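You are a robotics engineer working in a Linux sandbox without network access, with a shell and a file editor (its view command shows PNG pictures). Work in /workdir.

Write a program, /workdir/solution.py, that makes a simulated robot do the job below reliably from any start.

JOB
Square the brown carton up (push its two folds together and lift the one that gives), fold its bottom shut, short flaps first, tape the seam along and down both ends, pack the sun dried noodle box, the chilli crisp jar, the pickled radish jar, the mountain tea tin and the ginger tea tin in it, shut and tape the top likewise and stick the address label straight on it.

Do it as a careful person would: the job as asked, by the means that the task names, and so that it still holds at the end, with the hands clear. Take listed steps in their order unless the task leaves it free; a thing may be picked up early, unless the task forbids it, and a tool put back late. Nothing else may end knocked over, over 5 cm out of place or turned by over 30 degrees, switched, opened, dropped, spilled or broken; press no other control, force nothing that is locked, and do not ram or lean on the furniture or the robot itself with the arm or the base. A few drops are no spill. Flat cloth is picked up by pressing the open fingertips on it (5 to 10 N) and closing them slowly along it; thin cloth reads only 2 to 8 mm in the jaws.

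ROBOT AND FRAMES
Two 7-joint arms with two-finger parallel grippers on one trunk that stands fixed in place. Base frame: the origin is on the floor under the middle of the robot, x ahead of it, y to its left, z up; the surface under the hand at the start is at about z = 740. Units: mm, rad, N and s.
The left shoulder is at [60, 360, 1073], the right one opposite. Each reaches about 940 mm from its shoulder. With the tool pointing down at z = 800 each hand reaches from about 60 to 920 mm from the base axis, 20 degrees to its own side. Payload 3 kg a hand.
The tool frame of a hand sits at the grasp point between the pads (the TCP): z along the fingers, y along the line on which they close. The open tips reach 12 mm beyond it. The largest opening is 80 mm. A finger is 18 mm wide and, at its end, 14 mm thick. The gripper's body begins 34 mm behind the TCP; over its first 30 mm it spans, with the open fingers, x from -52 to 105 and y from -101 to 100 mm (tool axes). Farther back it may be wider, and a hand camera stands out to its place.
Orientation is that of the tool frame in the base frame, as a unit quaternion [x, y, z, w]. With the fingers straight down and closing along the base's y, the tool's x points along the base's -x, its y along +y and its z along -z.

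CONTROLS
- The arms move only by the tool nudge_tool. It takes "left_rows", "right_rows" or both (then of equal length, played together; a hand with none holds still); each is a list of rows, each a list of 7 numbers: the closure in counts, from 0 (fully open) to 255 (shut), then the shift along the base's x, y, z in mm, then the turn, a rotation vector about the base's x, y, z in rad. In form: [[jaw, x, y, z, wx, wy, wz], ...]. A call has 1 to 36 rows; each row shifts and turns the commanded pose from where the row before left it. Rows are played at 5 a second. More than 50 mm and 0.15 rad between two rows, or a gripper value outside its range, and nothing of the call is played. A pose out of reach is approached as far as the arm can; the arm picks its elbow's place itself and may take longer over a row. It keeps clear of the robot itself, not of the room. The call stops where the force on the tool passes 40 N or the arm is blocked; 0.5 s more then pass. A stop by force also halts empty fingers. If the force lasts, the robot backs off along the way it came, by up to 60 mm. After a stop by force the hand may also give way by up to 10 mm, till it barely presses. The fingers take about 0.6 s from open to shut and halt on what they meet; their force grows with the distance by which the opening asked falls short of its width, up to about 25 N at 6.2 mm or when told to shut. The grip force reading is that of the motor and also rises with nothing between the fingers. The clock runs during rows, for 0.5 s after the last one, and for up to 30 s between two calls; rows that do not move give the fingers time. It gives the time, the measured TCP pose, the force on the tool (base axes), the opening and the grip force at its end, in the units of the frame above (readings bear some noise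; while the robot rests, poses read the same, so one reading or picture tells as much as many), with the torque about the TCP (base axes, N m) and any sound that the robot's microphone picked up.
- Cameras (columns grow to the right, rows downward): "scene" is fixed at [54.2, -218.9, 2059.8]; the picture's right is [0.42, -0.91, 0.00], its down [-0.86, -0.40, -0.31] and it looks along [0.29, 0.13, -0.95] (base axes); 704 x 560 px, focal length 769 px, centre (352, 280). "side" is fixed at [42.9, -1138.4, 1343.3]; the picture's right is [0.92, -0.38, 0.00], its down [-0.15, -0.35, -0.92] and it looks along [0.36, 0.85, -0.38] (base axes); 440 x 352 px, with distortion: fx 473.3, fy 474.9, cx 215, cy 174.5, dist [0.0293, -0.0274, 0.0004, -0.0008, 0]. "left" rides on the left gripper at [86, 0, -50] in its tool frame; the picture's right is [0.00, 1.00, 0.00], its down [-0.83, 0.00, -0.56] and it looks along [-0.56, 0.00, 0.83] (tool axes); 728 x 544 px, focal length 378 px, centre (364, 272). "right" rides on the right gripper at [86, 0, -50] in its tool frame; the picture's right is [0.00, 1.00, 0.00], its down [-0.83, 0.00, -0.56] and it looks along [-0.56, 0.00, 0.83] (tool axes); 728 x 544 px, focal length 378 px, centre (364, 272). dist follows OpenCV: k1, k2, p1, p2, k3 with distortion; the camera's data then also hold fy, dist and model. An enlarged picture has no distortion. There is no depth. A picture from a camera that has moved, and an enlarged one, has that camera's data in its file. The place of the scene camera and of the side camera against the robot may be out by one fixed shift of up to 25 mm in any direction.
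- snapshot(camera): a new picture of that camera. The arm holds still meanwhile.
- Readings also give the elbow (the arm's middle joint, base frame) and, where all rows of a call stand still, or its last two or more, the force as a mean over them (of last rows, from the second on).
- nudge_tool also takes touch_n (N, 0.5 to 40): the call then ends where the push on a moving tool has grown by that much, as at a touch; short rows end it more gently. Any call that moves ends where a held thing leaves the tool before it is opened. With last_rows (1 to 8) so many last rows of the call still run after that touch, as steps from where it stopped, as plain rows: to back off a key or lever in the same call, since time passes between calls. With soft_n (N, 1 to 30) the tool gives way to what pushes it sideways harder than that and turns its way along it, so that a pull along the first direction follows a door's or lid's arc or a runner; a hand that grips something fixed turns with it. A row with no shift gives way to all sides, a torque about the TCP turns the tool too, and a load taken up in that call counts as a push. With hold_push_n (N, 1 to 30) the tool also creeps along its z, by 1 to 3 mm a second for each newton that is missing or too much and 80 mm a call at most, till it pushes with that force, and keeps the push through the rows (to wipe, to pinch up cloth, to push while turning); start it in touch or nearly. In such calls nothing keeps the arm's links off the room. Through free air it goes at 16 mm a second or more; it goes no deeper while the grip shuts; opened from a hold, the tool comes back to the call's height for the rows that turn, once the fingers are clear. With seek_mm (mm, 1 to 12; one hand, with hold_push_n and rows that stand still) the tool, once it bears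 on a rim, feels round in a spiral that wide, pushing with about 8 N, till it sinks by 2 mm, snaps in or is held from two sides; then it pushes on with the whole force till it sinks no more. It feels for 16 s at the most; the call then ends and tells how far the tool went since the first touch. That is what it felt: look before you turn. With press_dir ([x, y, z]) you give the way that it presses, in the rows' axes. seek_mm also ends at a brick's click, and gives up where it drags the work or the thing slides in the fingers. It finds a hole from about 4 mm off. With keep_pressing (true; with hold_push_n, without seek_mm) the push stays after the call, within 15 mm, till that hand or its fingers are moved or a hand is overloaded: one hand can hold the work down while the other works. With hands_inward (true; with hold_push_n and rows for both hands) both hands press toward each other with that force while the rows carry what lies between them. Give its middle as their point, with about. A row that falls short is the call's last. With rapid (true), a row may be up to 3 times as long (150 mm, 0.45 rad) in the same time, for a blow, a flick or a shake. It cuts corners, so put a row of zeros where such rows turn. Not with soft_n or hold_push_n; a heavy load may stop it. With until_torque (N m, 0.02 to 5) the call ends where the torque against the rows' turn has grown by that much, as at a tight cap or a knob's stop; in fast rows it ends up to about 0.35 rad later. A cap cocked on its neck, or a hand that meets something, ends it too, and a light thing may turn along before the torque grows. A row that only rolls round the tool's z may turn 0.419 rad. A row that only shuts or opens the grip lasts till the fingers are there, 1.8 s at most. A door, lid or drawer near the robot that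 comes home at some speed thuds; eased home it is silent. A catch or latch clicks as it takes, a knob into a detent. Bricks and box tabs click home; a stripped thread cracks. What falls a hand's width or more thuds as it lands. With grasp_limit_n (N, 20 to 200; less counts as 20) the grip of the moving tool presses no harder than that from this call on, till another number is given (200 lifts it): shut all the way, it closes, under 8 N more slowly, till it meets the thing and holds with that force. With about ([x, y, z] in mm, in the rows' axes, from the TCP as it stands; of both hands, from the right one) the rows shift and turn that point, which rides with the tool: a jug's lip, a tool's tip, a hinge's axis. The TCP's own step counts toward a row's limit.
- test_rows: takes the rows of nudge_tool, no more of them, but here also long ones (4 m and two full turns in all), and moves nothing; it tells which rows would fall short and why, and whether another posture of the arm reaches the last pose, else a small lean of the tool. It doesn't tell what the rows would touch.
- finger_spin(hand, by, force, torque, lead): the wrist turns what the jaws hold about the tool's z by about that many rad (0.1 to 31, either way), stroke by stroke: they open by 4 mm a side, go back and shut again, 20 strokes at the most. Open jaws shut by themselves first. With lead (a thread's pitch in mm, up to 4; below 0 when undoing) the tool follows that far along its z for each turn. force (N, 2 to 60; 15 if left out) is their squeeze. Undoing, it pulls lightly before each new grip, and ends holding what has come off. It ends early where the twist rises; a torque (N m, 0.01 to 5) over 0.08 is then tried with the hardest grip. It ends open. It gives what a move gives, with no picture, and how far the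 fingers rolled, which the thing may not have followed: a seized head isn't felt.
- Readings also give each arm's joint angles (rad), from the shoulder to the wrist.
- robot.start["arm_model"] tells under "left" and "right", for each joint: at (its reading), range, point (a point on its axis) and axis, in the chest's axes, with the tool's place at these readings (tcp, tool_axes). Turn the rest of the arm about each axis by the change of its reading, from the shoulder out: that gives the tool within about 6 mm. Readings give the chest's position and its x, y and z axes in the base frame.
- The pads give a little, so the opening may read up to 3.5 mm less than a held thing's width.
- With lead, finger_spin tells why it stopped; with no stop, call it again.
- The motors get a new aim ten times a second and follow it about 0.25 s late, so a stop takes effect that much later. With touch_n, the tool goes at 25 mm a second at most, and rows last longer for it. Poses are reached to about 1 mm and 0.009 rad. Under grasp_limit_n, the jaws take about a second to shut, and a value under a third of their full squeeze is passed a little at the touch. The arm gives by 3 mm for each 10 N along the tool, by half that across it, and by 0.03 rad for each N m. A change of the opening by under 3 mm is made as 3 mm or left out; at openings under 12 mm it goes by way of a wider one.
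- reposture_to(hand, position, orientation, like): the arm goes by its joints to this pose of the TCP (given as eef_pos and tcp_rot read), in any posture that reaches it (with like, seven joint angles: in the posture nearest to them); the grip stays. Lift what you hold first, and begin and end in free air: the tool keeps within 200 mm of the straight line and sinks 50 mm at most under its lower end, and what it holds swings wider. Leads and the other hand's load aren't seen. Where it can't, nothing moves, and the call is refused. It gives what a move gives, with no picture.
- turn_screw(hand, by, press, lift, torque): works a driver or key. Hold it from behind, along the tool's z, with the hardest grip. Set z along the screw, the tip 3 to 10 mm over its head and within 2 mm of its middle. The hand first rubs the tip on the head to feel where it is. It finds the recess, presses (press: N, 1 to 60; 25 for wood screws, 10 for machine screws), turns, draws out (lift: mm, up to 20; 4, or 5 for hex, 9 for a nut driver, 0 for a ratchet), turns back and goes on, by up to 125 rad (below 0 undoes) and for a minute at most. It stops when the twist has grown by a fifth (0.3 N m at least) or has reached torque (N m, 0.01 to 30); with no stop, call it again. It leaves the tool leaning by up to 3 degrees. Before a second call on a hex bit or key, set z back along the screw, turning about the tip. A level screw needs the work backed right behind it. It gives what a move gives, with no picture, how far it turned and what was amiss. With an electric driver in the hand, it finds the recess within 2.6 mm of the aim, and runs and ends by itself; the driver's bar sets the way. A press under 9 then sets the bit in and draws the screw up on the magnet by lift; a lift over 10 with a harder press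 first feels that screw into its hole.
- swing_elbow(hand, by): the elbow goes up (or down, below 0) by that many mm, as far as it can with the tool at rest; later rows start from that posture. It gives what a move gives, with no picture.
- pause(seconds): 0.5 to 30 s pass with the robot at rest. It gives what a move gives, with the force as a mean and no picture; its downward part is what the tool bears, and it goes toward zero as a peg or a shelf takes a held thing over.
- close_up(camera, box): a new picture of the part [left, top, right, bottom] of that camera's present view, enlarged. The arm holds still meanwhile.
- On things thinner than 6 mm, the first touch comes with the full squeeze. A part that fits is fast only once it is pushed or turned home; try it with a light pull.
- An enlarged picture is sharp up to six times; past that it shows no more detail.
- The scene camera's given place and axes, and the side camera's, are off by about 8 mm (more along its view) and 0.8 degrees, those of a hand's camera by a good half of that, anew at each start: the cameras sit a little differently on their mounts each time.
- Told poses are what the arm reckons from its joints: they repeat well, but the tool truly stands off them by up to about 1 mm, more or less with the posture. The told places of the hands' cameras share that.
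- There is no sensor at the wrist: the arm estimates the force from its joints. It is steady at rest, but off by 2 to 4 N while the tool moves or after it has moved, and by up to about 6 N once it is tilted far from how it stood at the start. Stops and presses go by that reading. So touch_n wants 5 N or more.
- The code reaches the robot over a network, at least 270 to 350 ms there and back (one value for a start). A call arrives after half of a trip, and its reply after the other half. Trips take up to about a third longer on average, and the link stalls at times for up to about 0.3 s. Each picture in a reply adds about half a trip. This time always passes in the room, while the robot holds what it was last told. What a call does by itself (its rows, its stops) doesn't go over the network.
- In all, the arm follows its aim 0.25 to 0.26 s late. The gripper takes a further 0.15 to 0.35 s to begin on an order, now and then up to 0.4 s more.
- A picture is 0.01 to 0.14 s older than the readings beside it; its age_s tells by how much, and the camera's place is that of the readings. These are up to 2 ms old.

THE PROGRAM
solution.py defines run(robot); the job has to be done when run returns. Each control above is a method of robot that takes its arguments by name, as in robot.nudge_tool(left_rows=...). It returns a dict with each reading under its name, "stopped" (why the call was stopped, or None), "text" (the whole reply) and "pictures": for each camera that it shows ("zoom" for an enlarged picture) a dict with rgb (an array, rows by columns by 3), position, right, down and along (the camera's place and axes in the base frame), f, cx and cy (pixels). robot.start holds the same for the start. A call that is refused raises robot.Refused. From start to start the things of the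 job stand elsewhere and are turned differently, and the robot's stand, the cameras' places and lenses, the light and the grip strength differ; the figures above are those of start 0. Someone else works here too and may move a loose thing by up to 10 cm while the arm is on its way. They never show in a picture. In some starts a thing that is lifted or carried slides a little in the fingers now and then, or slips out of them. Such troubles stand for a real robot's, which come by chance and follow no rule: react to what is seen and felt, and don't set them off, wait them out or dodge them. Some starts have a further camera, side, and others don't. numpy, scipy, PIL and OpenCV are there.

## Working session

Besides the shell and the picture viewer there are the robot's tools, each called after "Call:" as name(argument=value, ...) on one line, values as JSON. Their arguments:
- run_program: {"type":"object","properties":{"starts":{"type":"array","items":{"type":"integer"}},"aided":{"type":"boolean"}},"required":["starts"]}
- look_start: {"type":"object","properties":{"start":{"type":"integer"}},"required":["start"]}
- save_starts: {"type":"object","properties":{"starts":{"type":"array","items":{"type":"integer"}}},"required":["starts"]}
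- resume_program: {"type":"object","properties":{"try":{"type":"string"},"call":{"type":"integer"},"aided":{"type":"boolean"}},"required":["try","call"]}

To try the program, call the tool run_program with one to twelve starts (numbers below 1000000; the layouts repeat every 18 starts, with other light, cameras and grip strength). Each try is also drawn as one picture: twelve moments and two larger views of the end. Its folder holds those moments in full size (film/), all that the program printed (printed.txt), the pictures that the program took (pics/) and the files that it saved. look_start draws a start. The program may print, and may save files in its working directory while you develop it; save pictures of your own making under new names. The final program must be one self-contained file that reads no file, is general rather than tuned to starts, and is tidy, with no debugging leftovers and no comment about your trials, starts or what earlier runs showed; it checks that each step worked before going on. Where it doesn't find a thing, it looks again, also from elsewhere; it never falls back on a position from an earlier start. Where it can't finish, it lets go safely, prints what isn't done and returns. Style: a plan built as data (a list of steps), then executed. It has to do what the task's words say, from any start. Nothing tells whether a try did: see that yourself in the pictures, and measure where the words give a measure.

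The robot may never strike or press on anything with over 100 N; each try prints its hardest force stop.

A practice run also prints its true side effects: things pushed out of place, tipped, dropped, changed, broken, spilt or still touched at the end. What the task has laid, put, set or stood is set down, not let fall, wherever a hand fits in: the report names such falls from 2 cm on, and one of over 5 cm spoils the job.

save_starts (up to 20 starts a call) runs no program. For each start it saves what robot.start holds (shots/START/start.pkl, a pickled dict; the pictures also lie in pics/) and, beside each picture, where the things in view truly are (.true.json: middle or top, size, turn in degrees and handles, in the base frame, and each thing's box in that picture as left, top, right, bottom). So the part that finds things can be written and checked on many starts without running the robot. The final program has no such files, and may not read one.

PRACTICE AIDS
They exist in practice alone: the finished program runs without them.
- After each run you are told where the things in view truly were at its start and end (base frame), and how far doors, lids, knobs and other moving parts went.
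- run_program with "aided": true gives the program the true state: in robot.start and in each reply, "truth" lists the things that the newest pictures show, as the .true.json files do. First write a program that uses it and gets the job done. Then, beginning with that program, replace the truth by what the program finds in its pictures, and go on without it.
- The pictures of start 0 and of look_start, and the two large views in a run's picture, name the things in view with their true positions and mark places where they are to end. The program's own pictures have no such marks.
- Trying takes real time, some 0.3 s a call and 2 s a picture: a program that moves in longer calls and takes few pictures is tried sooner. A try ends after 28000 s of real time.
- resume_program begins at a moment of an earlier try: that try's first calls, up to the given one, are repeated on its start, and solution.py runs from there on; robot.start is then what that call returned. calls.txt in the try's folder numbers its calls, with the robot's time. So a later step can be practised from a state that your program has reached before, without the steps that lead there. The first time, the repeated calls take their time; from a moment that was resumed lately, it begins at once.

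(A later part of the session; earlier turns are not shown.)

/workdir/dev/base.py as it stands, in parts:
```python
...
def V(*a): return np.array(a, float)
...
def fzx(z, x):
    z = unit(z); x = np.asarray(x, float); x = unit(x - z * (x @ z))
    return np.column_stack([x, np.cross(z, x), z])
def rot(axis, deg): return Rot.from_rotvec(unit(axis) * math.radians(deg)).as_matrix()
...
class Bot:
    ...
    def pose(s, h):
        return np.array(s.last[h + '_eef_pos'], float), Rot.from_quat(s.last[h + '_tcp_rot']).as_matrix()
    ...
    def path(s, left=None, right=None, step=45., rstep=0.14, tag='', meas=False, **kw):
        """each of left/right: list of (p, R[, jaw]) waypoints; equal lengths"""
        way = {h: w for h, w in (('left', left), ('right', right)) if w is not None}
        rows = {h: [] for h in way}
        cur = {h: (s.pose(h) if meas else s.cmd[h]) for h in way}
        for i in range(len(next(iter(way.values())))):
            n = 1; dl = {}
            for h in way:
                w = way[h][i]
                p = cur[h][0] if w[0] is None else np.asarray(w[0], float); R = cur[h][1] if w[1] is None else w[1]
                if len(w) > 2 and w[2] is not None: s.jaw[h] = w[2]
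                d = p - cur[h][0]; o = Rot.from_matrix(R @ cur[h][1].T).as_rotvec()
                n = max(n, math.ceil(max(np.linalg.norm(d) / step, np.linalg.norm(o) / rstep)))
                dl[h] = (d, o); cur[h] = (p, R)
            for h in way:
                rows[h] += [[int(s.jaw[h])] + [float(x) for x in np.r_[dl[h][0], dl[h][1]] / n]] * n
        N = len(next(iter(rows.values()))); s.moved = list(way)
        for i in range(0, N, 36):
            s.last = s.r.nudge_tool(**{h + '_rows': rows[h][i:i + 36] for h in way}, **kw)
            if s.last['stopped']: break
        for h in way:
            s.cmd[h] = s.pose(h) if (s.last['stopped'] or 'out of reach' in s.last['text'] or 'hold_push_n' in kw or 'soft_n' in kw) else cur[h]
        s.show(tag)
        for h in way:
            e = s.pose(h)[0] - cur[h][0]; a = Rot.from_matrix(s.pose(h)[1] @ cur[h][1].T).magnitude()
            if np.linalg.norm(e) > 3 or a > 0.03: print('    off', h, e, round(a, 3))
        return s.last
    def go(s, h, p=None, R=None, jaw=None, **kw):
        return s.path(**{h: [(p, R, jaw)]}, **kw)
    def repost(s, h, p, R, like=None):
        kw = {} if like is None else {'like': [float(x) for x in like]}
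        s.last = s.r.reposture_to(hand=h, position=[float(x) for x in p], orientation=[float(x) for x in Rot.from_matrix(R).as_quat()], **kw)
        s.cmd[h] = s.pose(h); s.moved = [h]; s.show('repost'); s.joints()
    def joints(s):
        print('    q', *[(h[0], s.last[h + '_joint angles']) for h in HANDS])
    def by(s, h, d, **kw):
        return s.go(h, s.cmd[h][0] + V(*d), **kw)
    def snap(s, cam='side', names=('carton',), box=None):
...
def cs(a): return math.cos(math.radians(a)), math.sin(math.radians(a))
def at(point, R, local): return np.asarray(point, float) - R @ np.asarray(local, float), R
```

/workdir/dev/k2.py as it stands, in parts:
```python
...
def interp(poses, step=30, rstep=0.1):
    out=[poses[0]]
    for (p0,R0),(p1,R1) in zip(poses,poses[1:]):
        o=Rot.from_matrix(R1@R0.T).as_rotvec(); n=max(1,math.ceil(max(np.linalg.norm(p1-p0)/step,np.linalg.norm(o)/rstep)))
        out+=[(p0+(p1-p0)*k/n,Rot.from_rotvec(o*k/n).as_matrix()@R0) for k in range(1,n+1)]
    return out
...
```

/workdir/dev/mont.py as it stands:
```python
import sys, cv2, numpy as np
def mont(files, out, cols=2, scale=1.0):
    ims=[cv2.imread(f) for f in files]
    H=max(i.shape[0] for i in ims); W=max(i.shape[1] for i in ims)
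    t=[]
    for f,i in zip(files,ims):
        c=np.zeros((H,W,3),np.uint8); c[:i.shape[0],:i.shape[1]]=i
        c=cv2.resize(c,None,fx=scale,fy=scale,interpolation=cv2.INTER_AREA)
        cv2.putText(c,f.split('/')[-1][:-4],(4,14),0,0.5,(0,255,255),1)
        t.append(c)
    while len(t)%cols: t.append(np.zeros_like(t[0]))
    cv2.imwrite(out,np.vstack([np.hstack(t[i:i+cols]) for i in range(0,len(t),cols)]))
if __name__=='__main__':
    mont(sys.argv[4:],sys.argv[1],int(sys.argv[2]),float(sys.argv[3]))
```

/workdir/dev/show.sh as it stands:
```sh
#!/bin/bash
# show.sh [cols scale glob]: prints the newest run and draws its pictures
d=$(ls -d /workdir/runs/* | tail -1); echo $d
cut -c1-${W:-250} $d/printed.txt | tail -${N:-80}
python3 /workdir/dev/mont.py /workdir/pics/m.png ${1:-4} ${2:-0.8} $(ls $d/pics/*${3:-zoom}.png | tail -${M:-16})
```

Call:
resume_program(try="022_start11", call=44, aided=true)

```text
start 11: the program ran to its end; ended at 126 s after 21 calls; force stops 0; side effects: none; picture: runs/030_start11/film.png
truly, at the start (base frame, mm): brown carton middle [378.0, -52.0, 742.0], turned -90.0 degrees; sun dried noodle box middle [630.0, -45.0, 760.0], turned -90.0 degrees; brown carton inside top [336.0, -52.0, 813.0], turned -90.0 degrees; chilli crisp jar middle [311.0, 208.0, 772.0], turned -33.0 degrees; pickled radish jar middle [332.0, 110.0, 772.0], turned 99.0 degrees; mountain tea tin middle [460.0, 184.0, 774.0], turned -88.0 degrees; ginger tea tin middle [518.0, 116.0, 774.0], turned -79.0 degrees; address label middle [625.0, 143.0, 815.0], turned -86.0 degrees; carton leaflet middle [774.0, -150.0, 873.0], turned -90.0 degrees; brown carton back top flap middle [462.0, -192.0, 751.0], turned to 0.0 degrees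 (shut 90.0, open 0.0); red tape gun middle [500.0, -369.0, 769.0], turned 7.0 degrees; brown carton right top flap middle [458.0, -222.0, 744.0], turned to -0.0 degrees (shut 90.0, open 0.0); brown carton front top flap middle [461.0, -52.0, 742.0], turned to 0.0 degrees (shut 90.0, open 0.0); brown carton left top flap middle [457.0, -22.0, 748.0], turned to 0.0 degrees (shut 90.0, open 0.0); brown carton back wall middle [378.0, -192.0, 751.0], turned to 178.0 degrees (shut 90.0, open 0.0); brown carton right wall middle [378.0, -222.0, 744.0], turned to 2.0 degrees (shut 90.0, open 0.0)
truly, at the end (base frame, mm): brown carton middle [403.0, -103.0, 859.0], turned -90.0 degrees; sun dried noodle box middle [630.0, -45.0, 760.0], turned -90.0 degrees; brown carton inside top [474.0, -104.0, 901.0], turned -90.0 degrees; chilli crisp jar middle [311.0, 208.0, 772.0], turned -33.0 degrees; pickled radish jar middle [371.0, 225.0, 772.0], turned 99.0 degrees; mountain tea tin middle [442.0, 225.0, 774.0], turned -90.0 degrees; ginger tea tin middle [505.0, 225.0, 774.0], turned -90.0 degrees; address label middle [625.0, 143.0, 815.0], turned -86.0 degrees; brown carton back bottom flap middle [546.0, -115.0, 943.0], turned to -0.3 degrees (shut 90.0, open 0.0); brown carton right bottom flap middle [473.0, -211.0, 939.0], turned to 0.0 degrees (shut 90.0, open 0.0); brown carton left bottom flap middle [475.0, -7.0, 939.0], turned to -0.0 degrees (shut 90.0, open 0.0); brown carton back wall middle [546.0, -115.0, 859.0], turned to 94.5 degrees (shut 90.0, open 0.0); brown carton front bottom flap middle [403.0, -103.0, 943.0], turned to 0.1 degrees (shut 90.0, open 0.0); brown carton right wall middle [474.0, -211.0, 859.0], turned to 85.5 degrees (shut 90.0, open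 0.0); brown carton left wall middle [475.0, -7.0, 859.0], turned to 85.5 degrees (shut 90.0, open 0.0); brown carton back top flap middle [545.0, -115.0, 775.0], turned to 1.0 degrees (shut 90.0, open 0.0)
truly, parts that move: brown carton back top flap turns from 90 (shut) to 0 (open) degrees: 0 at the start, 0 to 1 on the way, 1 at the end; brown carton right top flap turns from 90 (shut) to 0 (open) degrees: -0 at the start, -0 to -0 on the way, 0 at the end; brown carton front top flap turns from 90 (shut) to 0 (open) degrees: 0 at the start, 0 to 4.5 on the way, 4.5 at the end; brown carton left top flap turns from 90 (shut) to 0 (open) degrees: 0 at the start, 0 to 0 on the way, -0 at the end; brown carton back wall turns from 90 (shut) to 0 (open) degrees: 178 at the start, 90.4 to 178 on the way, 94.5 at the end; brown carton right wall turns from 90 (shut) to 0 (open) degrees: 2 at the start, 2 to 89.6 on the way, 85.5 at the end; brown carton right bottom flap turns from 90 (shut) to 0 (open) degrees: 0 at the start, 0 to 0 on the way, 0 at the end; brown carton back bottom flap turns from 90 (shut) to 0 (open) degrees: 0.1 at the start, -12.9 to 0.8 on the way, -0.3 at the end
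 t 96.7 | r [ 377.6 -438.6 1005.6] F[0.4 0.8 0.4] w0.0 
 t 101.9 | l [ 278.3 -113.6  885.4] F[ 0.4 -1.4 -2. ] w21.7 
    q ('l', [-1.031, -0.382, 2.367, 2.353, -1.213, 0.731, 0.864]) ('r', [0.386, -0.752, -0.763, 2.786, -0.288, 1.026, -0.051])
   SNAP C back bottom 0.4; C front top 0.3; C left wall 89.6
       [([378.0, -113.0, 742.0], -90.0, 0), ([378.0, -114.0, 885.0], None, None)]
 t 105.3 | l [ 287.3 -113.5  915.2] F[ 0.4  0.  -1.7] w8.0 
   SNAP C back bottom -12.9; C front top 4.5; C left wall 88.7
       [([371.0, -112.0, 749.0], -90.0, 6), ([386.0, -115.0, 892.0], None, None)]
20 t 107.8 | l [ 322.8 -113.9  977.8] F[ 0.5  1.4 -1.4] w7.2 
   SNAP C back bottom -12.2; C left wall 87.2
       [([337.0, -108.0, 792.0], -90.0, 29), ([406.0, -115.0, 918.0], None, None)]
40 t 110.7 | l [ 373.  -113.3 1009.2] F[ 0.  -0.2 -2.3] w3.4 
   SNAP C back bottom -3.4; C left wall 85.6
       [([267.0, -103.0, 864.0], -90.0, 71), ([403.0, -114.0, 910.0], None, None)]
60 t 114.3 | l [ 467.8 -113.9 1008.7] F[ 0.3  0.7 -0.8] w3.4 
   SNAP C back bottom -3.2; C left wall 85.6
       [([319.0, -105.0, 909.0], -90.0, 91), ([462.0, -115.0, 906.0], None, None)]
75 t 116.7 | l [ 528.5 -113.9  989.9] F[ 2.1  0.  -1.9] w3.4 
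   SNAP C back bottom -3.2; C left wall 85.6
       [([369.0, -104.0, 910.0], -90.0, 99), ([510.0, -114.0, 888.0], None, None)]
90 t 119.1 | l [ 582.8 -113.6  955.5] F[ 0.5 -1.8  0.7] w3.4 
   SNAP C back bottom -3.2; C left wall 85.6
       [([414.0, -105.0, 897.0], -90.0, 106), ([551.0, -115.0, 856.0], None, None)]
    q ('l', [-2.079, -0.923, 2.463, 1.087, 0.696, 1.611, -1.138]) ('r', [0.386, -0.752, -0.763, 2.786, -0.288, 1.026, -0.051])
 t 120.8 | l [ 574.6 -113.1  958.6] F[ 1.7 -0.4  0.3] w3.4 
   SNAP C back bottom 0.7; C left wall 85.6
       [([415.0, -104.0, 884.0], -90.0, 101), ([555.0, -114.0, 857.0], None, None)]
 t 123.4 | l [ 574.5 -113.5  957.5] F[ 0.8 -1.2 -0.1] w33.4 
   SNAP C back bottom 0.4; C left wall 85.6
       [([405.0, -104.0, 876.0], -90.0, 97), ([548.0, -114.0, 858.0], None, None)]
 t 125.3 | l [ 574.5 -113.3 1037. ] F[ 2.   0.8 -2. ] w33.4 
   SNAP C back bottom -0.3; C left wall 85.5
       [([403.0, -103.0, 859.0], -90.0, 90), ([546.0, -115.0, 859.0], None, None)]
```

```bash
cd /workdir; N=45 dev/show.sh 4 0.7 | head -20
```

```text
/workdir/runs/030_start11
 t 96.7 | r [ 377.6 -438.6 1005.6] F[0.4 0.8 0.4] w0.0 
 t 101.9 | l [ 278.3 -113.6  885.4] F[ 0.4 -1.4 -2. ] w21.7 
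    q ('l', [-1.031, -0.382, 2.367, 2.353, -1.213, 0.731, 0.864]) ('r', [0.386, -0.752, -0.763, 2.786, -0.288, 1.026, -0.051])
   SNAP C back bottom 0.4; C front top 0.3; C left wall 89.6
       [([378.0, -113.0, 742.0], -90.0, 0), ([378.0, -114.0, 885.0], None, None)]
 t 105.3 | l [ 287.3 -113.5  915.2] F[ 0.4  0.  -1.7] w8.0 
   SNAP C back bottom -12.9; C front top 4.5; C left wall 88.7
       [([371.0, -112.0, 749.0], -90.0, 6), ([386.0, -115.0, 892.0], None, None)]
20 t 107.8 | l [ 322.8 -113.9  977.8] F[ 0.5  1.4 -1.4] w7.2 
   SNAP C back bottom -12.2; C left wall 87.2
       [([337.0, -108.0, 792.0], -90.0, 29), ([406.0, -115.0, 918.0], None, None)]
40 t 110.7 | l [ 373.  -113.3 1009.2] F[ 0.  -0.2 -2.3] w3.4 
   SNAP C back bottom -3.4; C left wall 85.6
       [([267.0, -103.0, 864.0], -90.0, 71), ([403.0, -114.0, 910.0], None, None)]
60 t 114.3 | l [ 467.8 -113.9 1008.7] F[ 0.3  0.7 -0.8] w3.4 
   SNAP C back bottom -3.2; C left wall 85.6
       [([319.0, -105.0, 909.0], -90.0, 91), ([462.0, -115.0, 906.0], None, None)]
75 t 116.7 | l [ 528.5 -113.9  989.9] F[ 2.1  0.  -1.9] w3.4 
   SNAP C back bottom -3.2; C left wall 85.6
```

View /workdir/pics/m.png

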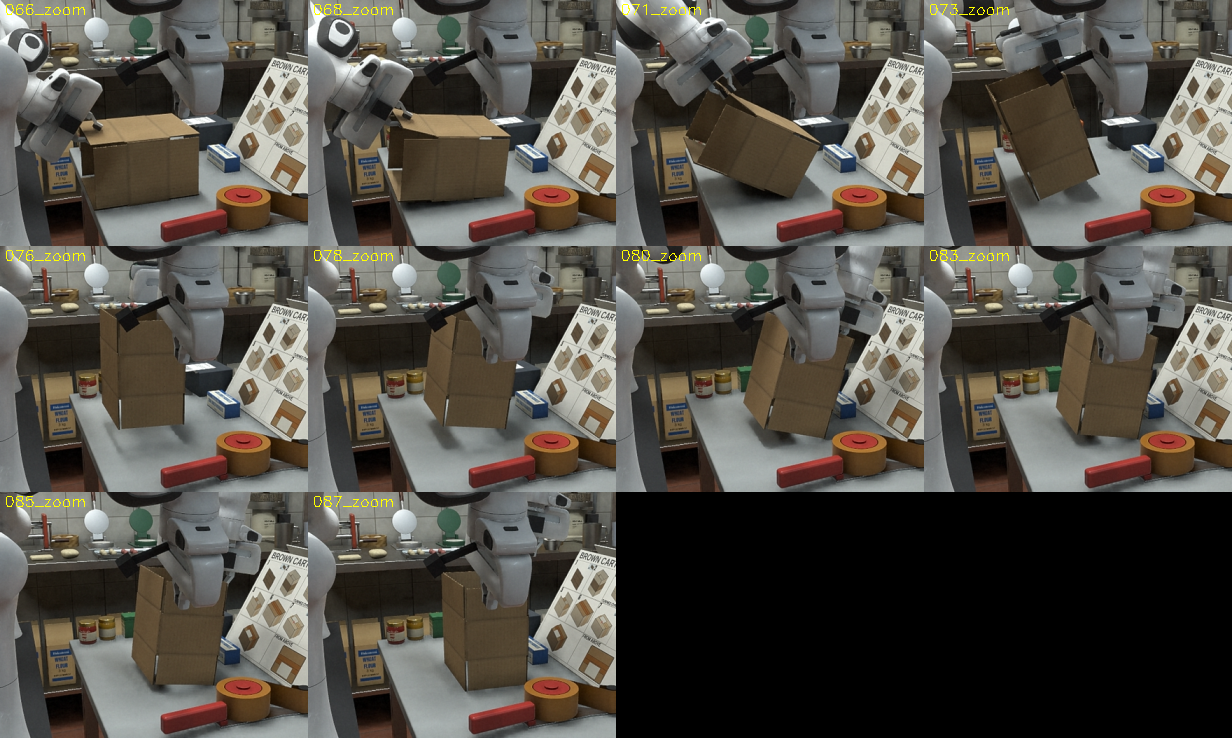

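```bash
cd /workdir; cat dev/base.py > solution.py; cat >> solution.py <<'EOF'
def run(robot):
    b = Bot(robot)
    b.show = lambda tag='': None
    RL = fzx(-Z, Y)
    b.path(left=[(V(378, 20, 850), RL, 255), (V(378, 20, 775), RL)])
    b.by('left', [0, 0, -25], touch_n=8); b.by('left', [0, 0, -5], step=3); print(b.last['left_force'], b.last['left_eef_pos'])
    R0 = fzx(-Z, -X)
    def F(): return np.array(b.last['right_force'])
    for jaw, ax, a in [(255, Y, 0), (255, Y, 3), (255, Y, 8), (255, Y, 20), (255, Y, -20), (255, X, 4), (255, X, 10), (255, X, 20), (255, X, 40), (100, Y, 0), (100, Y, 20), (100, X, 10), (100, X, -10)]:
        R = rot(ax, a) @ R0
        w = 14 + (255 - jaw) / 255 * 40
        low = max((V(x, y, 12) for x in (-8, 8) for y in (-w, w)), key=lambda v: -(R @ v)[2])
        p = V(378, -210, 753 - (R @ low)[2])
        b.go('right', p + 20 * Z, R, jaw); b.go('right', p + 6 * Z, R)
        b.by('right', [0, 0, -20], touch_n=6, step=2)
        z0 = b.pose('right')[0][2] - p[2]
        b.by('right', [0, 0, -2], step=2)
        out = []
        for d in ([8, 0, 0], [-16, 0, 0], [8, 0, 0], [0, 8, 0], [0, -16, 0]):
            b.by('right', d, step=4); out.append(F())
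        print('jaw', jaw, 'ax', ax, a, 'z0 %.1f' % z0, 'mu_x %.2f' % ((out[1][0] - out[0][0]) / (out[0][2] + out[1][2])), 'mu_y %.2f' % ((out[4][1] - out[3][1]) / (out[3][2] + out[4][2])), *out)
        b.by('right', [0, 0, 25])
    b.snap('side', ('carton',))
EOF
sed -i "s/if np.linalg.norm(e) > 3 or a > 0.03: print/if 0: print/" solution.py
```

```text
(no output)
```

Call:
run_program(starts=[11], aided=true)

```text
start 11: the program ran to its end; ended at 186 s after 134 calls; force stops 1, the hardest at 50 N; side effects: none; picture: runs/031_start11/film.png
truly, at the start (base frame, mm): brown carton middle [378.0, -52.0, 742.0], turned -90.0 degrees; sun dried noodle box middle [630.0, -45.0, 760.0], turned -90.0 degrees; brown carton inside top [336.0, -52.0, 813.0], turned -90.0 degrees; chilli crisp jar middle [311.0, 208.0, 772.0], turned -33.0 degrees; pickled radish jar middle [332.0, 110.0, 772.0], turned 99.0 degrees; mountain tea tin middle [460.0, 184.0, 774.0], turned -88.0 degrees; ginger tea tin middle [518.0, 116.0, 774.0], turned -79.0 degrees; address label middle [625.0, 143.0, 815.0], turned -86.0 degrees; carton leaflet middle [774.0, -150.0, 873.0], turned -90.0 degrees; brown carton back top flap middle [462.0, -192.0, 751.0], turned to 0.0 degrees (shut 90.0, open 0.0); red tape gun middle [500.0, -369.0, 769.0], turned 7.0 degrees; brown carton right top flap middle [458.0, -222.0, 744.0], turned to -0.0 degrees (shut 90.0, open 0.0); brown carton front top flap middle [461.0, -52.0, 742.0], turned to 0.0 degrees (shut 90.0, open 0.0); brown carton left top flap middle [457.0, -22.0, 748.0], turned to 0.0 degrees (shut 90.0, open 0.0); brown carton back wall middle [378.0, -192.0, 751.0], turned to 178.0 degrees (shut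 90.0, open 0.0); brown carton right wall middle [378.0, -222.0, 744.0], turned to 2.0 degrees (shut 90.0, open 0.0)
truly, at the end (base frame, mm): brown carton middle [388.0, -101.0, 742.0], turned -94.0 degrees; sun dried noodle box middle [630.0, -45.0, 760.0], turned -90.0 degrees; brown carton inside top [346.0, -99.0, 813.0], turned -94.0 degrees; chilli crisp jar middle [311.0, 208.0, 772.0], turned -33.0 degrees; pickled radish jar middle [332.0, 110.0, 772.0], turned 99.0 degrees; mountain tea tin middle [460.0, 184.0, 774.0], turned -88.0 degrees; ginger tea tin middle [518.0, 116.0, 774.0], turned -79.0 degrees; address label middle [625.0, 143.0, 815.0], turned -86.0 degrees; brown carton back wall middle [378.0, -241.0, 751.0], turned to 178.0 degrees (shut 90.0, open 0.0); brown carton right wall middle [376.0, -271.0, 744.0], turned to 2.0 degrees (shut 90.0, open 0.0); brown carton left wall middle [390.0, -71.0, 748.0], turned to 2.0 degrees (shut 90.0, open 0.0); brown carton back bottom flap middle [295.0, -235.0, 751.0], turned to 0.0 degrees (shut 90.0, open 0.0); brown carton back top flap middle [462.0, -247.0, 751.0], turned to -0.2 degrees (shut 90.0, open 0.0); brown carton right bottom flap middle [296.0, -265.0, 744.0], turned to 0.0 degrees (shut 90.0, open 0.0); brown carton left bottom flap middle [310.0, -66.0, 748.0], turned to 0.0 degrees (shut 90.0, open 0.0); brown carton left top flap middle [470.0, -77.0, 748.0], turned to 0.0 degrees (shut 90.0, open 0.0)
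truly, parts that move: brown carton back top flap turns from 90 (shut) to 0 (open) degrees: 0 at the start, -0.2 to 0 on the way, -0.2 at the end; brown carton right top flap turns from 90 (shut) to 0 (open) degrees: -0 at the start, -0 to -0 on the way, 0 at the end; brown carton front top flap turns from 90 (shut) to 0 (open) degrees: 0 at the start, 0 to 0 on the way, 0 at the end; brown carton left top flap turns from 90 (shut) to 0 (open) degrees: 0 at the start, 0 to 0 on the way, 0 at the end; brown carton back wall turns from 90 (shut) to 0 (open) degrees: 178 at the start, 178 to 178 on the way, 178 at the end; brown carton right wall turns from 90 (shut) to 0 (open) degrees: 2 at the start, 2 to 2 on the way, 2 at the end; brown carton left wall turns from 90 (shut) to 0 (open) degrees: 2 at the start, 2 to 2 on the way, 2 at the end; brown carton left bottom flap turns from 90 (shut) to 0 (open) degrees: 0 at the start, 0 to 0 on the way, 0 at the end
[-1.9, 1.1, 12.8] [377.6, 19.5, 760.3]
jaw 255 ax [0. 1. 0.] 0 z0 -0.2 mu_x 0.46 mu_y 0.69 [-3.5 -1.2  8.2] [ 3.  -0.9  6. ] [-3.4 -1.3  6.2] [ 0.2 -5.4  7.2] [-1.4  4.3  6.8]
jaw 255 ax [0. 1. 0.] 3 z0 -0.0 mu_x 0.49 mu_y 0.76 [-2.7  1.6  4.8] [ 1.7 -1.7  4.2] [-3.3 -2.3  7.7] [-0.4 -5.3  6.4] [-0.7  3.8  5.6]
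jaw 255 ax [0. 1. 0.] 8 z0 -0.4 mu_x 0.22 mu_y 0.60 [-1.6 -0.7  6.3] [ 0.9 -0.7  5.2] [-3.1 -0.4  7.3] [-0.4 -5.   7.1] [0.  4.3 8.4]
jaw 255 ax [0. 1. 0.] 20 z0 -0.1 mu_x 0.33 mu_y 0.60 [-0.8  0.6  6.5] [ 3.5 -1.8  6.5] [-2.1 -0.9  7.6] [ 1.6 -3.6  6.4] [-0.8  4.3  6.7]
jaw 255 ax [0. 1. 0.] -20 z0 -0.1 mu_x 0.36 mu_y 0.65 [-3.4 -0.4  7.3] [1.7 0.6 6.8] [-2.3 -1.1  7.2] [-1.5 -5.1  6.8] [0.7 2.8 5.4]
jaw 255 ax [1. 0. 0.] 4 z0 -1.0 mu_x 0.48 mu_y 0.72 [-4.1  1.8  7.6] [ 2.6 -0.1  6.5] [-3.1 -1.7  8.7] [ 0.7 -5.2  7.4] [0.9 4.9 6.7]
jaw 255 ax [1. 0. 0.] 10 z0 -0.8 mu_x 0.54 mu_y 0.56 [-2.8 -0.1  5.2] [ 3.2 -0.1  5.9] [-3.5 -0.1  7.1] [ 1.  -0.9  2. ] [-0.7  3.5  5.8]
jaw 255 ax [1. 0. 0.] 20 z0 -1.3 mu_x 0.55 mu_y 0.78 [-4.4  0.4  8. ] [3.5 0.4 6.3] [-1.6 -0.6  8.5] [ 1.6 -5.4  8.2] [0.8 7.3 8.1]
jaw 255 ax [1. 0. 0.] 40 z0 12.3 mu_x 0.43 mu_y 0.63 [-2.7  1.8  4.7] [1.5 2.4 5.1] [-1.2  1.8  6. ] [-0.1 -1.4  5.6] [0.4 5.  4.6]
jaw 100 ax [0. 1. 0.] 0 z0 -0.8 mu_x 0.50 mu_y 0.58 [-4.7  1.3  7.5] [2.7 0.7 7.4] [-3.8 -0.5  8.6] [ 0.1 -2.3  5.4] [2.8 4.1 5.7]
jaw 100 ax [0. 1. 0.] 20 z0 -0.0 mu_x 0.33 mu_y 0.42 [-2.9  0.3  8.6] [1.8 0.3 5.8] [-0.4  0.1  7.7] [ 1.1 -3.3  7.9] [0.3 3.7 8.6]
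jaw 100 ax [1. 0. 0.] 10 z0 -1.6 mu_x 0.41 mu_y 0.44 [-2.5  0.5  7.3] [ 2.2 -0.6  4.2] [-3.   1.   6.9] [ 0.2 -3.5  5.5] [1.2 0.7 4. ]
jaw 100 ax [1. 0. 0.] -10 z0 -0.7 mu_x 0.48 mu_y 0.47 [-3.2  0.6  7.7] [ 3.  -0.9  5.2] [-3.6 -1.6  7.6] [-0.8 -3.9  6.2] [0.7 1.5 5.3]
   SNAP C [388.0, -101.0, 742.0] y-94.0 t0; C back bottom 0.0; C back top -0.2; C back wall 178.0; C inside [346.0, -99.0, 813.0] y-94.0 tNone; C left bottom 0.0; C left top 0.0; C left wall 2.0; C right bottom 0.0; C right wall 2.0
```

```bash
cd /workdir; cat dev/base.py > solution.py; cat >> solution.py <<'EOF'
def run(robot):
    b = Bot(robot)
    b.show = lambda tag='': None
    R0 = fzx(-Z, -X)
    def F(): return np.array(b.last['right_force'])
    def where():
        r = robot.close_up(camera='side', box=[100, 200, 260, 330])
        return np.array([t['centre'] for t in r['truth'] if t['name'] == 'brown carton back wall'][0])
    b.go('right', V(378, -150, 800), R0, 255)
    out = []
    for d in ([8, 0, 0], [-16, 0, 0], [8, 0, 0], [0, 8, 0], [0, -16, 0]):
        b.by('right', d, step=4); out.append(F())
    print('air', *out)
    c0 = where(); s = 1
    for jaw, ax, a in [(255, Y, 0), (255, Y, 3), (255, Y, 8), (255, Y, 20), (255, Y, -20), (255, X, 4), (255, X, 20), (100, Y, 0), (100, Y, 20), (100, X, 10)]:
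        R = rot(ax, a) @ R0
        w = 14 + (255 - jaw) / 255 * 40
        low = max((V(x, y, 12) for x in (-8, 8) for y in (-w, w)), key=lambda v: -(R @ v)[2])
        p = V(378, -140, 753 - (R @ low)[2])
        b.go('right', p + 20 * Z, R, jaw); b.go('right', p + 3 * Z, R)
        b.go('right', p - 6 * Z, R, step=3)
        f0 = F()
        b.by('right', [0, -20 * s, 0], step=4); f1 = F()
        b.by('right', [0, 0, 25])
        c1 = where()
        print('jaw', jaw, 'ax', ax, a, 'moved', (c1 - c0) * -s, f0, f1)
        c0 = c1; s = 1 if c1[1] > -200 else -1
EOF
sed -i "s/if np.linalg.norm(e) > 3 or a > 0.03: print/if 0: print/" solution.py
```

```text
(no output)
```

Call:
run_program(starts=[11], aided=true)

```text
start 11: the program ran to its end; ended at 84 s after 67 calls; force stops 0; side effects: none; picture: runs/032_start11/film.png
truly, at the start (base frame, mm): brown carton middle [378.0, -52.0, 742.0], turned -90.0 degrees; sun dried noodle box middle [630.0, -45.0, 760.0], turned -90.0 degrees; brown carton inside top [336.0, -52.0, 813.0], turned -90.0 degrees; chilli crisp jar middle [311.0, 208.0, 772.0], turned -33.0 degrees; pickled radish jar middle [332.0, 110.0, 772.0], turned 99.0 degrees; mountain tea tin middle [460.0, 184.0, 774.0], turned -88.0 degrees; ginger tea tin middle [518.0, 116.0, 774.0], turned -79.0 degrees; address label middle [625.0, 143.0, 815.0], turned -86.0 degrees; carton leaflet middle [774.0, -150.0, 873.0], turned -90.0 degrees; brown carton back top flap middle [462.0, -192.0, 751.0], turned to 0.0 degrees (shut 90.0, open 0.0); red tape gun middle [500.0, -369.0, 769.0], turned 7.0 degrees; brown carton right top flap middle [458.0, -222.0, 744.0], turned to -0.0 degrees (shut 90.0, open 0.0); brown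 carton front top flap middle [461.0, -52.0, 742.0], turned to 0.0 degrees (shut 90.0, open 0.0); brown carton left top flap middle [457.0, -22.0, 748.0], turned to 0.0 degrees (shut 90.0, open 0.0); brown carton back wall middle [378.0, -192.0, 751.0], turned to 178.0 degrees (shut 90.0, open 0.0); brown carton right wall middle [378.0, -222.0, 744.0], turned to 2.0 degrees (shut 90.0, open 0.0)
truly, at the end (base frame, mm): brown carton middle [386.0, -50.0, 742.0], turned -90.0 degrees; sun dried noodle box middle [630.0, -45.0, 760.0], turned -90.0 degrees; brown carton inside top [344.0, -50.0, 813.0], turned -90.0 degrees; chilli crisp jar middle [311.0, 208.0, 772.0], turned -33.0 degrees; pickled radish jar middle [332.0, 110.0, 772.0], turned 99.0 degrees; mountain tea tin middle [460.0, 184.0, 774.0], turned -88.0 degrees; ginger tea tin middle [518.0, 116.0, 774.0], turned -79.0 degrees; address label middle [625.0, 143.0, 815.0], turned -86.0 degrees; brown carton back wall middle [385.0, -190.0, 751.0], turned to 178.0 degrees (shut 90.0, open 0.0); brown carton left wall middle [386.0, -20.0, 748.0], turned to 2.0 degrees (shut 90.0, open 0.0); brown carton right wall middle [385.0, -220.0, 744.0], turned to 2.0 degrees (shut 90.0, open 0.0); brown carton back bottom flap middle [302.0, -190.0, 751.0], turned to 0.0 degrees (shut 90.0, open 0.0); brown carton front bottom flap middle [302.0, -50.0, 742.0], turned to 0.0 degrees (shut 90.0, open 0.0); brown carton back top flap middle [469.0, -190.0, 751.0], turned to 0.0 degrees (shut 90.0, open 0.0); brown carton front top flap middle [470.0, -50.0, 742.0], turned to 0.0 degrees (shut 90.0, open 0.0); brown carton left bottom flap middle [306.0, -20.0, 748.0], turned to 0.0 degrees (shut 90.0, open 0.0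)
truly, parts that move: brown carton back top flap turns from 90 (shut) to 0 (open) degrees: 0 at the start, 0 to 0 on the way, 0 at the end; brown carton right top flap turns from 90 (shut) to 0 (open) degrees: -0 at the start, -0 to -0 on the way, 0 at the end; brown carton front top flap turns from 90 (shut) to 0 (open) degrees: 0 at the start, 0 to 0 on the way, 0 at the end; brown carton left top flap turns from 90 (shut) to 0 (open) degrees: 0 at the start, 0 to 0 on the way, 0 at the end; brown carton back wall turns from 90 (shut) to 0 (open) degrees: 178 at the start, 178 to 178 on the way, 178 at the end; brown carton right wall turns from 90 (shut) to 0 (open) degrees: 2 at the start, 2 to 2 on the way, 2 at the end; brown carton back bottom flap turns from 90 (shut) to 0 (open) degrees: 0 at the start, 0 to 0 on the way, 0 at the end; brown carton right bottom flap turns from 90 (shut) to 0 (open) degrees: -0 at the start, -0 to -0 on the way, 0 at the end
air [ 1.3 -1.   0.9] [ 0.1 -1.2  1.7] [-0.8 -0.9 -0.1] [1.  0.1 0.6] [0.5 0.2 0.7]
jaw 255 ax [0. 1. 0.] 0 moved [-0. 18. -0.] [-3.4 -3.6 14.4] [ 0.4  5.1 12.3]
jaw 255 ax [0. 1. 0.] 3 moved [ 1. 20.  0.] [-4.1 -0.5 15.2] [ 1.3 -6.2 14.2]
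jaw 255 ax [0. 1. 0.] 8 moved [-1. 19. -0.] [-2.6 -3.  15. ] [ 1.   5.4 12.6]
jaw 255 ax [0. 1. 0.] 20 moved [ 2. 19.  0.] [-3.3 -3.  16.4] [ 0.9 -5.4 14.1]
jaw 255 ax [0. 1. 0.] -20 moved [-0. 19. -0.] [-0.6 -3.2 16.6] [-3.4  3.7 15.4]
jaw 255 ax [1. 0. 0.] 4 moved [ 0. 19.  0.] [-2.  -0.8 13.9] [ 0.7 -4.5 12.2]
jaw 255 ax [1. 0. 0.] 20 moved [-0. 19. -0.] [-2.7 -0.1 11.6] [-0.8  4.4 12.5]
jaw 100 ax [0. 1. 0.] 0 moved [ 1. 18.  0.] [-3.3 -4.  16.9] [-0.2 -4.5 14.6]
jaw 100 ax [0. 1. 0.] 20 moved [-2. 18. -0.] [-4.2 -0.9 16.6] [ 2.6  7.2 15.9]
jaw 100 ax [1. 0. 0.] 10 moved [ 0. 19.  0.] [-3.4 -1.1 10.5] [-0.7 -4.7  9.7]
```

```bash
cd /workdir; cat dev/base.py > solution.py; cat >> solution.py <<'EOF'
def run(robot):
    b = Bot(robot)
    def snap():
        b.snap('side', ('left wall', 'bottom', 'front top'), box=[60, 60, 330, 300])
        print('      ', [(t['centre'], t.get('yaw'), t.get('tilt')) for n, t in b.T.items() if n in ('brown carton', 'brown carton back wall')])
    b.by('left', [-50, 330, 50]); b.joints()
    R = rot(Y, 25) @ fzx(-Z, -X)
    def P(a, pre):
        c, s = cs(a)
        return at(V(462, -209 + 70 * s - 4 * c - 4, 903 + 70 * c + 4 * s - pre), R, [8, 0, 12])
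    b.path(right=[(V(400, -400, 1080), None, 255), P(0, -60), P(0, -3)]); b.joints()
    b.path(right=[P(0, 3.5)], step=3); snap()
    for a0, a1 in ((0, 15), (15, 30), (30, 50), (50, 70), (70, 90), (90, 110)):
        b.path(right=[P(a, 3.5) for a in np.linspace(a0, a1, 5)[1:]], step=6, tag=str(a1)); snap()
    b.path(right=[P(a, 0) for a in np.linspace(110, 30, 12)[1:]], step=10)
    b.by('right', [0, -20, 60]); snap()
EOF
```

```text
(no output)
```

Call:
resume_program(try="030_start11", call=65, aided=true)

```text
start 11: the program ran to its end; ended at 155 s after 19 calls; force stops 0; side effects: none; picture: runs/033_start11/film.png
truly, at the start (base frame, mm): brown carton middle [378.0, -52.0, 742.0], turned -90.0 degrees; sun dried noodle box middle [630.0, -45.0, 760.0], turned -90.0 degrees; brown carton inside top [336.0, -52.0, 813.0], turned -90.0 degrees; chilli crisp jar middle [311.0, 208.0, 772.0], turned -33.0 degrees; pickled radish jar middle [332.0, 110.0, 772.0], turned 99.0 degrees; mountain tea tin middle [460.0, 184.0, 774.0], turned -88.0 degrees; ginger tea tin middle [518.0, 116.0, 774.0], turned -79.0 degrees; address label middle [625.0, 143.0, 815.0], turned -86.0 degrees; carton leaflet middle [774.0, -150.0, 873.0], turned -90.0 degrees; brown carton back top flap middle [462.0, -192.0, 751.0], turned to 0.0 degrees (shut 90.0, open 0.0); red tape gun middle [500.0, -369.0, 769.0], turned 7.0 degrees; brown carton right top flap middle [458.0, -222.0, 744.0], turned to -0.0 degrees (shut 90.0, open 0.0); brown carton front top flap middle [461.0, -52.0, 742.0], turned to 0.0 degrees (shut 90.0, open 0.0); brown carton left top flap middle [457.0, -22.0, 748.0], turned to 0.0 degrees (shut 90.0, open 0.0); brown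 carton back wall middle [378.0, -192.0, 751.0], turned to 178.0 degrees (shut 90.0, open 0.0); brown carton right wall middle [378.0, -222.0, 744.0], turned to 2.0 degrees (shut 90.0, open 0.0)
truly, at the end (base frame, mm): brown carton middle [413.0, -114.0, 859.0], turned -92.0 degrees; sun dried noodle box middle [630.0, -45.0, 760.0], turned -90.0 degrees; brown carton inside top [485.0, -116.0, 901.0], turned -92.0 degrees; chilli crisp jar middle [311.0, 208.0, 772.0], turned -33.0 degrees; pickled radish jar middle [371.0, 225.0, 772.0], turned 99.0 degrees; mountain tea tin middle [442.0, 225.0, 774.0], turned -90.0 degrees; address label middle [625.0, 143.0, 815.0], turned -86.0 degrees; brown carton right bottom flap middle [483.0, -186.0, 919.0], turned to 63.0 degrees (shut 90.0, open 0.0); brown carton front bottom flap middle [413.0, -114.0, 943.0], turned to 0.1 degrees (shut 90.0, open 0.0); brown carton back bottom flap middle [557.0, -118.0, 943.0], turned to -1.5 degrees (shut 90.0, open 0.0); brown carton right wall middle [482.0, -218.0, 859.0], turned to 89.9 degrees (shut 90.0, open 0.0); brown carton back wall middle [556.0, -118.0, 859.0], turned to 90.1 degrees (shut 90.0, open 0.0); brown carton left bottom flap middle [488.0, -14.0, 939.0], turned to -0.0 degrees (shut 90.0, open 0.0); brown carton right top flap middle [482.0, -218.0, 779.0], turned to 0.0 degrees (shut 90.0, open 0.0); brown carton left wall middle [488.0, -14.0, 859.0], turned to 89.9 degrees (shut 90.0, open 0.0); brown carton front top flap middle [413.0, -114.0, 775.0], turned to 0.7 degrees (shut 90.0, open 0.0)
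truly, parts that move: brown carton back top flap turns from 90 (shut) to 0 (open) degrees: 0 at the start, 0 to 1 on the way, 1 at the end; brown carton right top flap turns from 90 (shut) to 0 (open) degrees: -0 at the start, -0 to -0 on the way, 0 at the end; brown carton front top flap turns from 90 (shut) to 0 (open) degrees: 0 at the start, 0 to 4.5 on the way, 0.7 at the end; brown carton left top flap turns from 90 (shut) to 0 (open) degrees: 0 at the start, 0 to 0 on the way, -0 at the end; brown carton back wall turns from 90 (shut) to 0 (open) degrees: 178 at the start, 90.1 to 178 on the way, 90.1 at the end; brown carton right wall turns from 90 (shut) to 0 (open) degrees: 2 at the start, 2 to 89.9 on the way, 89.9 at the end; brown carton right bottom flap turns from 90 (shut) to 0 (open) degrees: 0 at the start, 0 to 115.3 on the way, 63 at the end; brown carton back bottom flap turns from 90 (shut) to 0 (open) degrees: 0.1 at the start, -12.9 to 0.8 on the way, -1.5 at the end
r', [0.386, -0.752, -0.763, 2.786, -0.288, 1.026, -0.051])
 t 131.1 | r [ 475.6 -216.1  987.7] F[ 0.7 -1.5 12.6] w0.0 
    off right [1.3 0.9 4.2] 0.004
    q ('l', [-1.693, 0.22, 2.04, 2.103, -0.136, 1.309, -1.152]) ('r', [0.738, 0.03, -0.459, 2.218, 0.136, 1.316, 0.218])
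 t 132.5 | r [ 476.6 -214.7  985.9] F[ 0.6 -0.9 27.2] w0.0 
    off right [2.3 2.3 8.9] 0.014
   SNAP C back bottom -0.3; C front bottom 0.1; C left bottom -0.0; C left wall 85.5; C right bottom 6.5
       [([403.0, -107.0, 862.0], -90.0, 90), ([547.0, -119.0, 862.0], None, None)]
15 t 134.7 | r [ 476.6 -197.4  981.9] F[ 1.5  1.  18. ] w0.0 
    off right [2.3 1.3 6.3] 0.01
   SNAP C back bottom -0.3; C front bottom 0.1; C left bottom -0.0; C left wall 85.5; C right bottom 15.9
       [([402.0, -103.0, 859.0], -90.0, 90), ([545.0, -115.0, 859.0], None, None)]
30 t 136.9 | r [ 475.7 -179.5  971.6] F[1.5 1.2 7.7] w0.0 
    off right [1.4 2.  2. ] 0.005
   SNAP C back bottom -0.4; C front bottom 0.1; C left bottom -0.0; C left wall 85.5; C right bottom 42.6
       [([399.0, -109.0, 863.0], -90.0, 90), ([543.0, -120.0, 863.0], None, None)]
50 t 139.9 | r [ 475.6 -160.4  958.1] F[ 2.2  2.  11.6] w0.0 
    off right [1.3 1.5 3. ] 0.012
   SNAP C back bottom -0.8; C front bottom 0.1; C left bottom -0.0; C left wall 86.2; C right bottom 55.7
       [([400.0, -104.0, 859.0], -91.0, 90), ([543.0, -116.0, 859.0], None, None)]
70 t 142.9 | r [ 474.4 -148.5  935.6] F[ 2.2 -1.7  4.6] w0.0 
   SNAP C back bottom -7.2; C front bottom 0.1; C left bottom -0.0; C left wall 88.2; C right bottom 76.9
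       [([401.0, -106.0, 859.0], -92.0, 90), ([544.0, -114.0, 859.0], None, None)]
90 t 145.9 | r [ 474.9 -142.1  911.7] F[ 0.2 -0.1  3.5] w0.0 
   SNAP C back bottom -6.4; C front bottom 0.1; C left bottom -0.0; C left wall 88.1; C right bottom 99.7
       [([406.0, -105.0, 862.0], -92.0, 91), ([549.0, -114.0, 859.0], None, None)]
110 t 148.8 | r [ 476.9 -143.1  893.5] F[-1.8  2.2 19.8] w0.0 
    off right [2.6 2.8 6.7] 0.024
   SNAP C back bottom -4.9; C front bottom -0.3; C front top 0.3; C left wall 87.8; C right bottom 115.3
       [([413.0, -105.0, 859.0], -91.0, 90), ([556.0, -114.0, 858.0], None, None)]
 t 152.6 | r [ 474.3 -181.4  972.7] F[ 0.  -0.1  0.7] w0.0 
 t 153.9 | r [ 474.2 -201.2 1033. ] F[0.1 0.9 0.2] w0.0 
   SNAP C back bottom -1.5; C front bottom 0.1; C left bottom -0.0; C left wall 89.9; C right bottom 63.0
       [([413.0, -114.0, 859.0], -92.0, 90), ([556.0, -118.0, 859.0], None, None)]
```

```bash
cd /workdir; N=45 dev/show.sh 4 0.7 | head -20
```

```text
/workdir/runs/033_start11
 t 128.4 | l [ 525.   216.8 1087.3] F[ 1.8 -0.6 -1.2] w0.0 
    q ('l', [-1.695, 0.22, 2.04, 2.103, -0.134, 1.307, -1.154]) ('r', [0.386, -0.752, -0.763, 2.786, -0.288, 1.026, -0.051])
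 t 131.1 | r [ 475.6 -216.1  987.7] F[ 0.7 -1.5 12.6] w0.0 
    off right [1.3 0.9 4.2] 0.004
    q ('l', [-1.693, 0.22, 2.04, 2.103, -0.136, 1.309, -1.152]) ('r', [0.738, 0.03, -0.459, 2.218, 0.136, 1.316, 0.218])
 t 132.5 | r [ 476.6 -214.7  985.9] F[ 0.6 -0.9 27.2] w0.0 
    off right [2.3 2.3 8.9] 0.014
   SNAP C back bottom -0.3; C front bottom 0.1; C left bottom -0.0; C left wall 85.5; C right bottom 6.5
       [([403.0, -107.0, 862.0], -90.0, 90), ([547.0, -119.0, 862.0], None, None)]
15 t 134.7 | r [ 476.6 -197.4  981.9] F[ 1.5  1.  18. ] w0.0 
    off right [2.3 1.3 6.3] 0.01
   SNAP C back bottom -0.3; C front bottom 0.1; C left bottom -0.0; C left wall 85.5; C right bottom 15.9
       [([402.0, -103.0, 859.0], -90.0, 90), ([545.0, -115.0, 859.0], None, None)]
30 t 136.9 | r [ 475.7 -179.5  971.6] F[1.5 1.2 7.7] w0.0 
    off right [1.4 2.  2. ] 0.005
   SNAP C back bottom -0.4; C front bottom 0.1; C left bottom -0.0; C left wall 85.5; C right bottom 42.6
       [([399.0, -109.0, 863.0], -90.0, 90), ([543.0, -120.0, 863.0], None, None)]
50 t 139.9 | r [ 475.6 -160.4  958.1] F[ 2.2  2.  11.6] w0.0 
    off right [1.3 1.5 3. ] 0.012
```

View /workdir/pics/m.png

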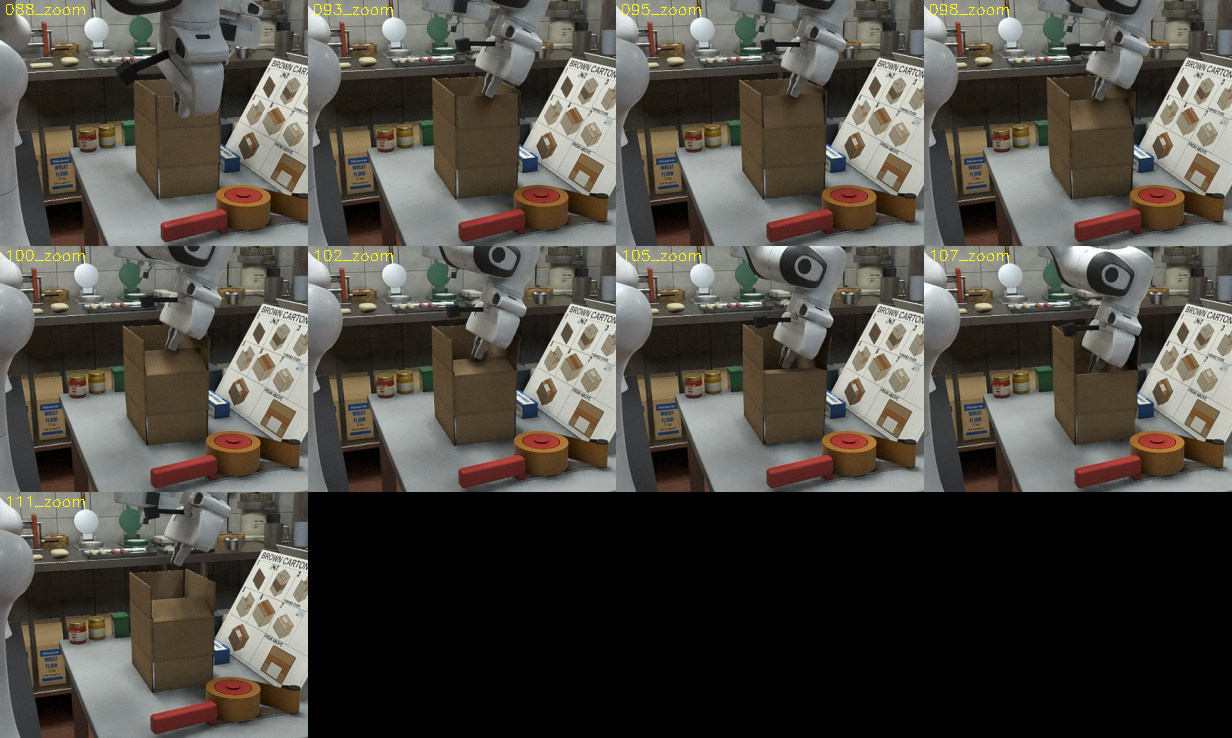

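```bash
cd /workdir; cat > dev/fold.py <<'EOF'
class Box:
    """carton frame from the truth: u across the seam, v along it"""
    def __init__(s, b, which):
        s.b = b; s.which = which; s.look()
    def look(s, box=[60, 60, 330, 300], cam='side'):
        b = s.b
        b.snap(cam, ('left wall', s.which), box=box)
        T = b.T; k = 'brown carton back wall'
        if 'brown carton' in T and k in T:
            f, k = V(*T['brown carton']['centre']), V(*T[k]['centre'])
            s.c = (f + k) / 2; a = (T['brown carton']['yaw'] + 45) % 180 - 45 - 90
            s.Q = rot(Z, a); print('      box', s.c, 'yaw', a, 'tilt', T['brown carton']['tilt'])
    def P(s, u, v, z): return s.c + s.Q @ V(u, v, z)
def short_flap(b, B, side, amax=108, pre=3, off=28, h='right'):
    R = B.Q @ fzx(-Z, X)
    def P(a, pre):
        c, s = cs(a)
        return B.P(off, side * (100 - 71 * s + 4 * c + 2), 44 + 71 * c + 4 * s + 12 - pre), R
    b.path(**{h: [P(0, -40) + (255,), P(0, -4)]})
    b.path(**{h: [P(0, pre)]}, step=3)
    b.path(**{h: [P(a, pre) for a in np.linspace(0, amax, 19)[1:]]}, step=8); B.b.snap('side', (B.which,), box=[60, 60, 330, 300])
    b.path(**{h: [P(a, 0) for a in np.linspace(amax, 45, 6)[1:]] + [(P(45, -70))]}, step=20)
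EOF
cat dev/base.py dev/fold.py > solution.py; cat >> solution.py <<'EOF'
def run(robot):
    b = Bot(robot); B = Box(b, 'bottom')
    RH = B.Q @ fzx(-Z, X)
    b.path(right=[(B.P(0, -100, 200), rot(Z, 90) @ fzx(-Z, -X)), (B.P(0, 0, 200), RH)], rstep=0.14); b.joints()
    short_flap(b, B, 1); B.look()
    b.path(right=[(B.P(32, 0, 150), RH, 0), (B.P(32, 0, 100), RH)])
    b.path(right=[(B.P(32, 0, 58), RH)], step=8); B.look()
    RF = B.Q @ rot(Y, -50) @ fzx(-Z, -X)
    def F(a, r, gap=0):
        c, s = cs(a); n = V(-c, 0, s)
        k = max((V(-8, 0, 12), V(8, 0, 12)), key=lambda k: -(B.Q.T @ RF @ k) @ n)
        return at(B.P(*(V(-70, 0, 48) + r * V(s, 0, c) + (4 + gap) * n)), RF, k)
    p = F(0, 62, 30)[0]
    b.repost('left', p + V(-30, 100, 60), RF, [0.17, 0.16, -0.6, 2.5, 0.3, 0.9, 0])
    b.path(left=[F(0, 62, 30) + (255,), F(0, 62, 3)]); b.joints()
    b.path(left=[F(a, np.interp(a, [0, 30, 90], [62, 52, 45])) for a in np.linspace(0, 45, 10)], step=8); B.look()
    b.path(left=[F(a, np.interp(a, [0, 30, 90], [62, 52, 45])) for a in np.linspace(45, 70, 6)], step=8); B.look()
    b.path(right=[(B.P(40, 0, 80), RH), (B.P(40, 0, 170), RH), (B.P(110, 0, 170), RH, 255)])
    b.path(left=[F(a, 45) for a in np.linspace(70, 91, 6)], step=8); B.look()
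    def G(a, r, gap=0):
        c, s = cs(a); n = V(c, 0, s)
        return at(B.P(*(V(70, 0, 48) + r * V(-s, 0, c) + (4 + gap) * n)), RH, [-8, 0, 12])
    b.path(right=[G(0, 55, 25), G(0, 55, 3)])
    b.path(right=[G(a, np.interp(a, [0, 30, 90], [55, 48, 40])) for a in np.linspace(0, 91, 19)], step=8); B.look()
    b.path(right=[G(60, 45, 5), G(30, 55, 20), (B.P(60, -50, 220), RH)], left=[F(60, 45, 5), F(30, 55, 20), (B.P(-120, 50, 200), RF)], step=15); B.look()
EOF
```

```text
(no output)
```

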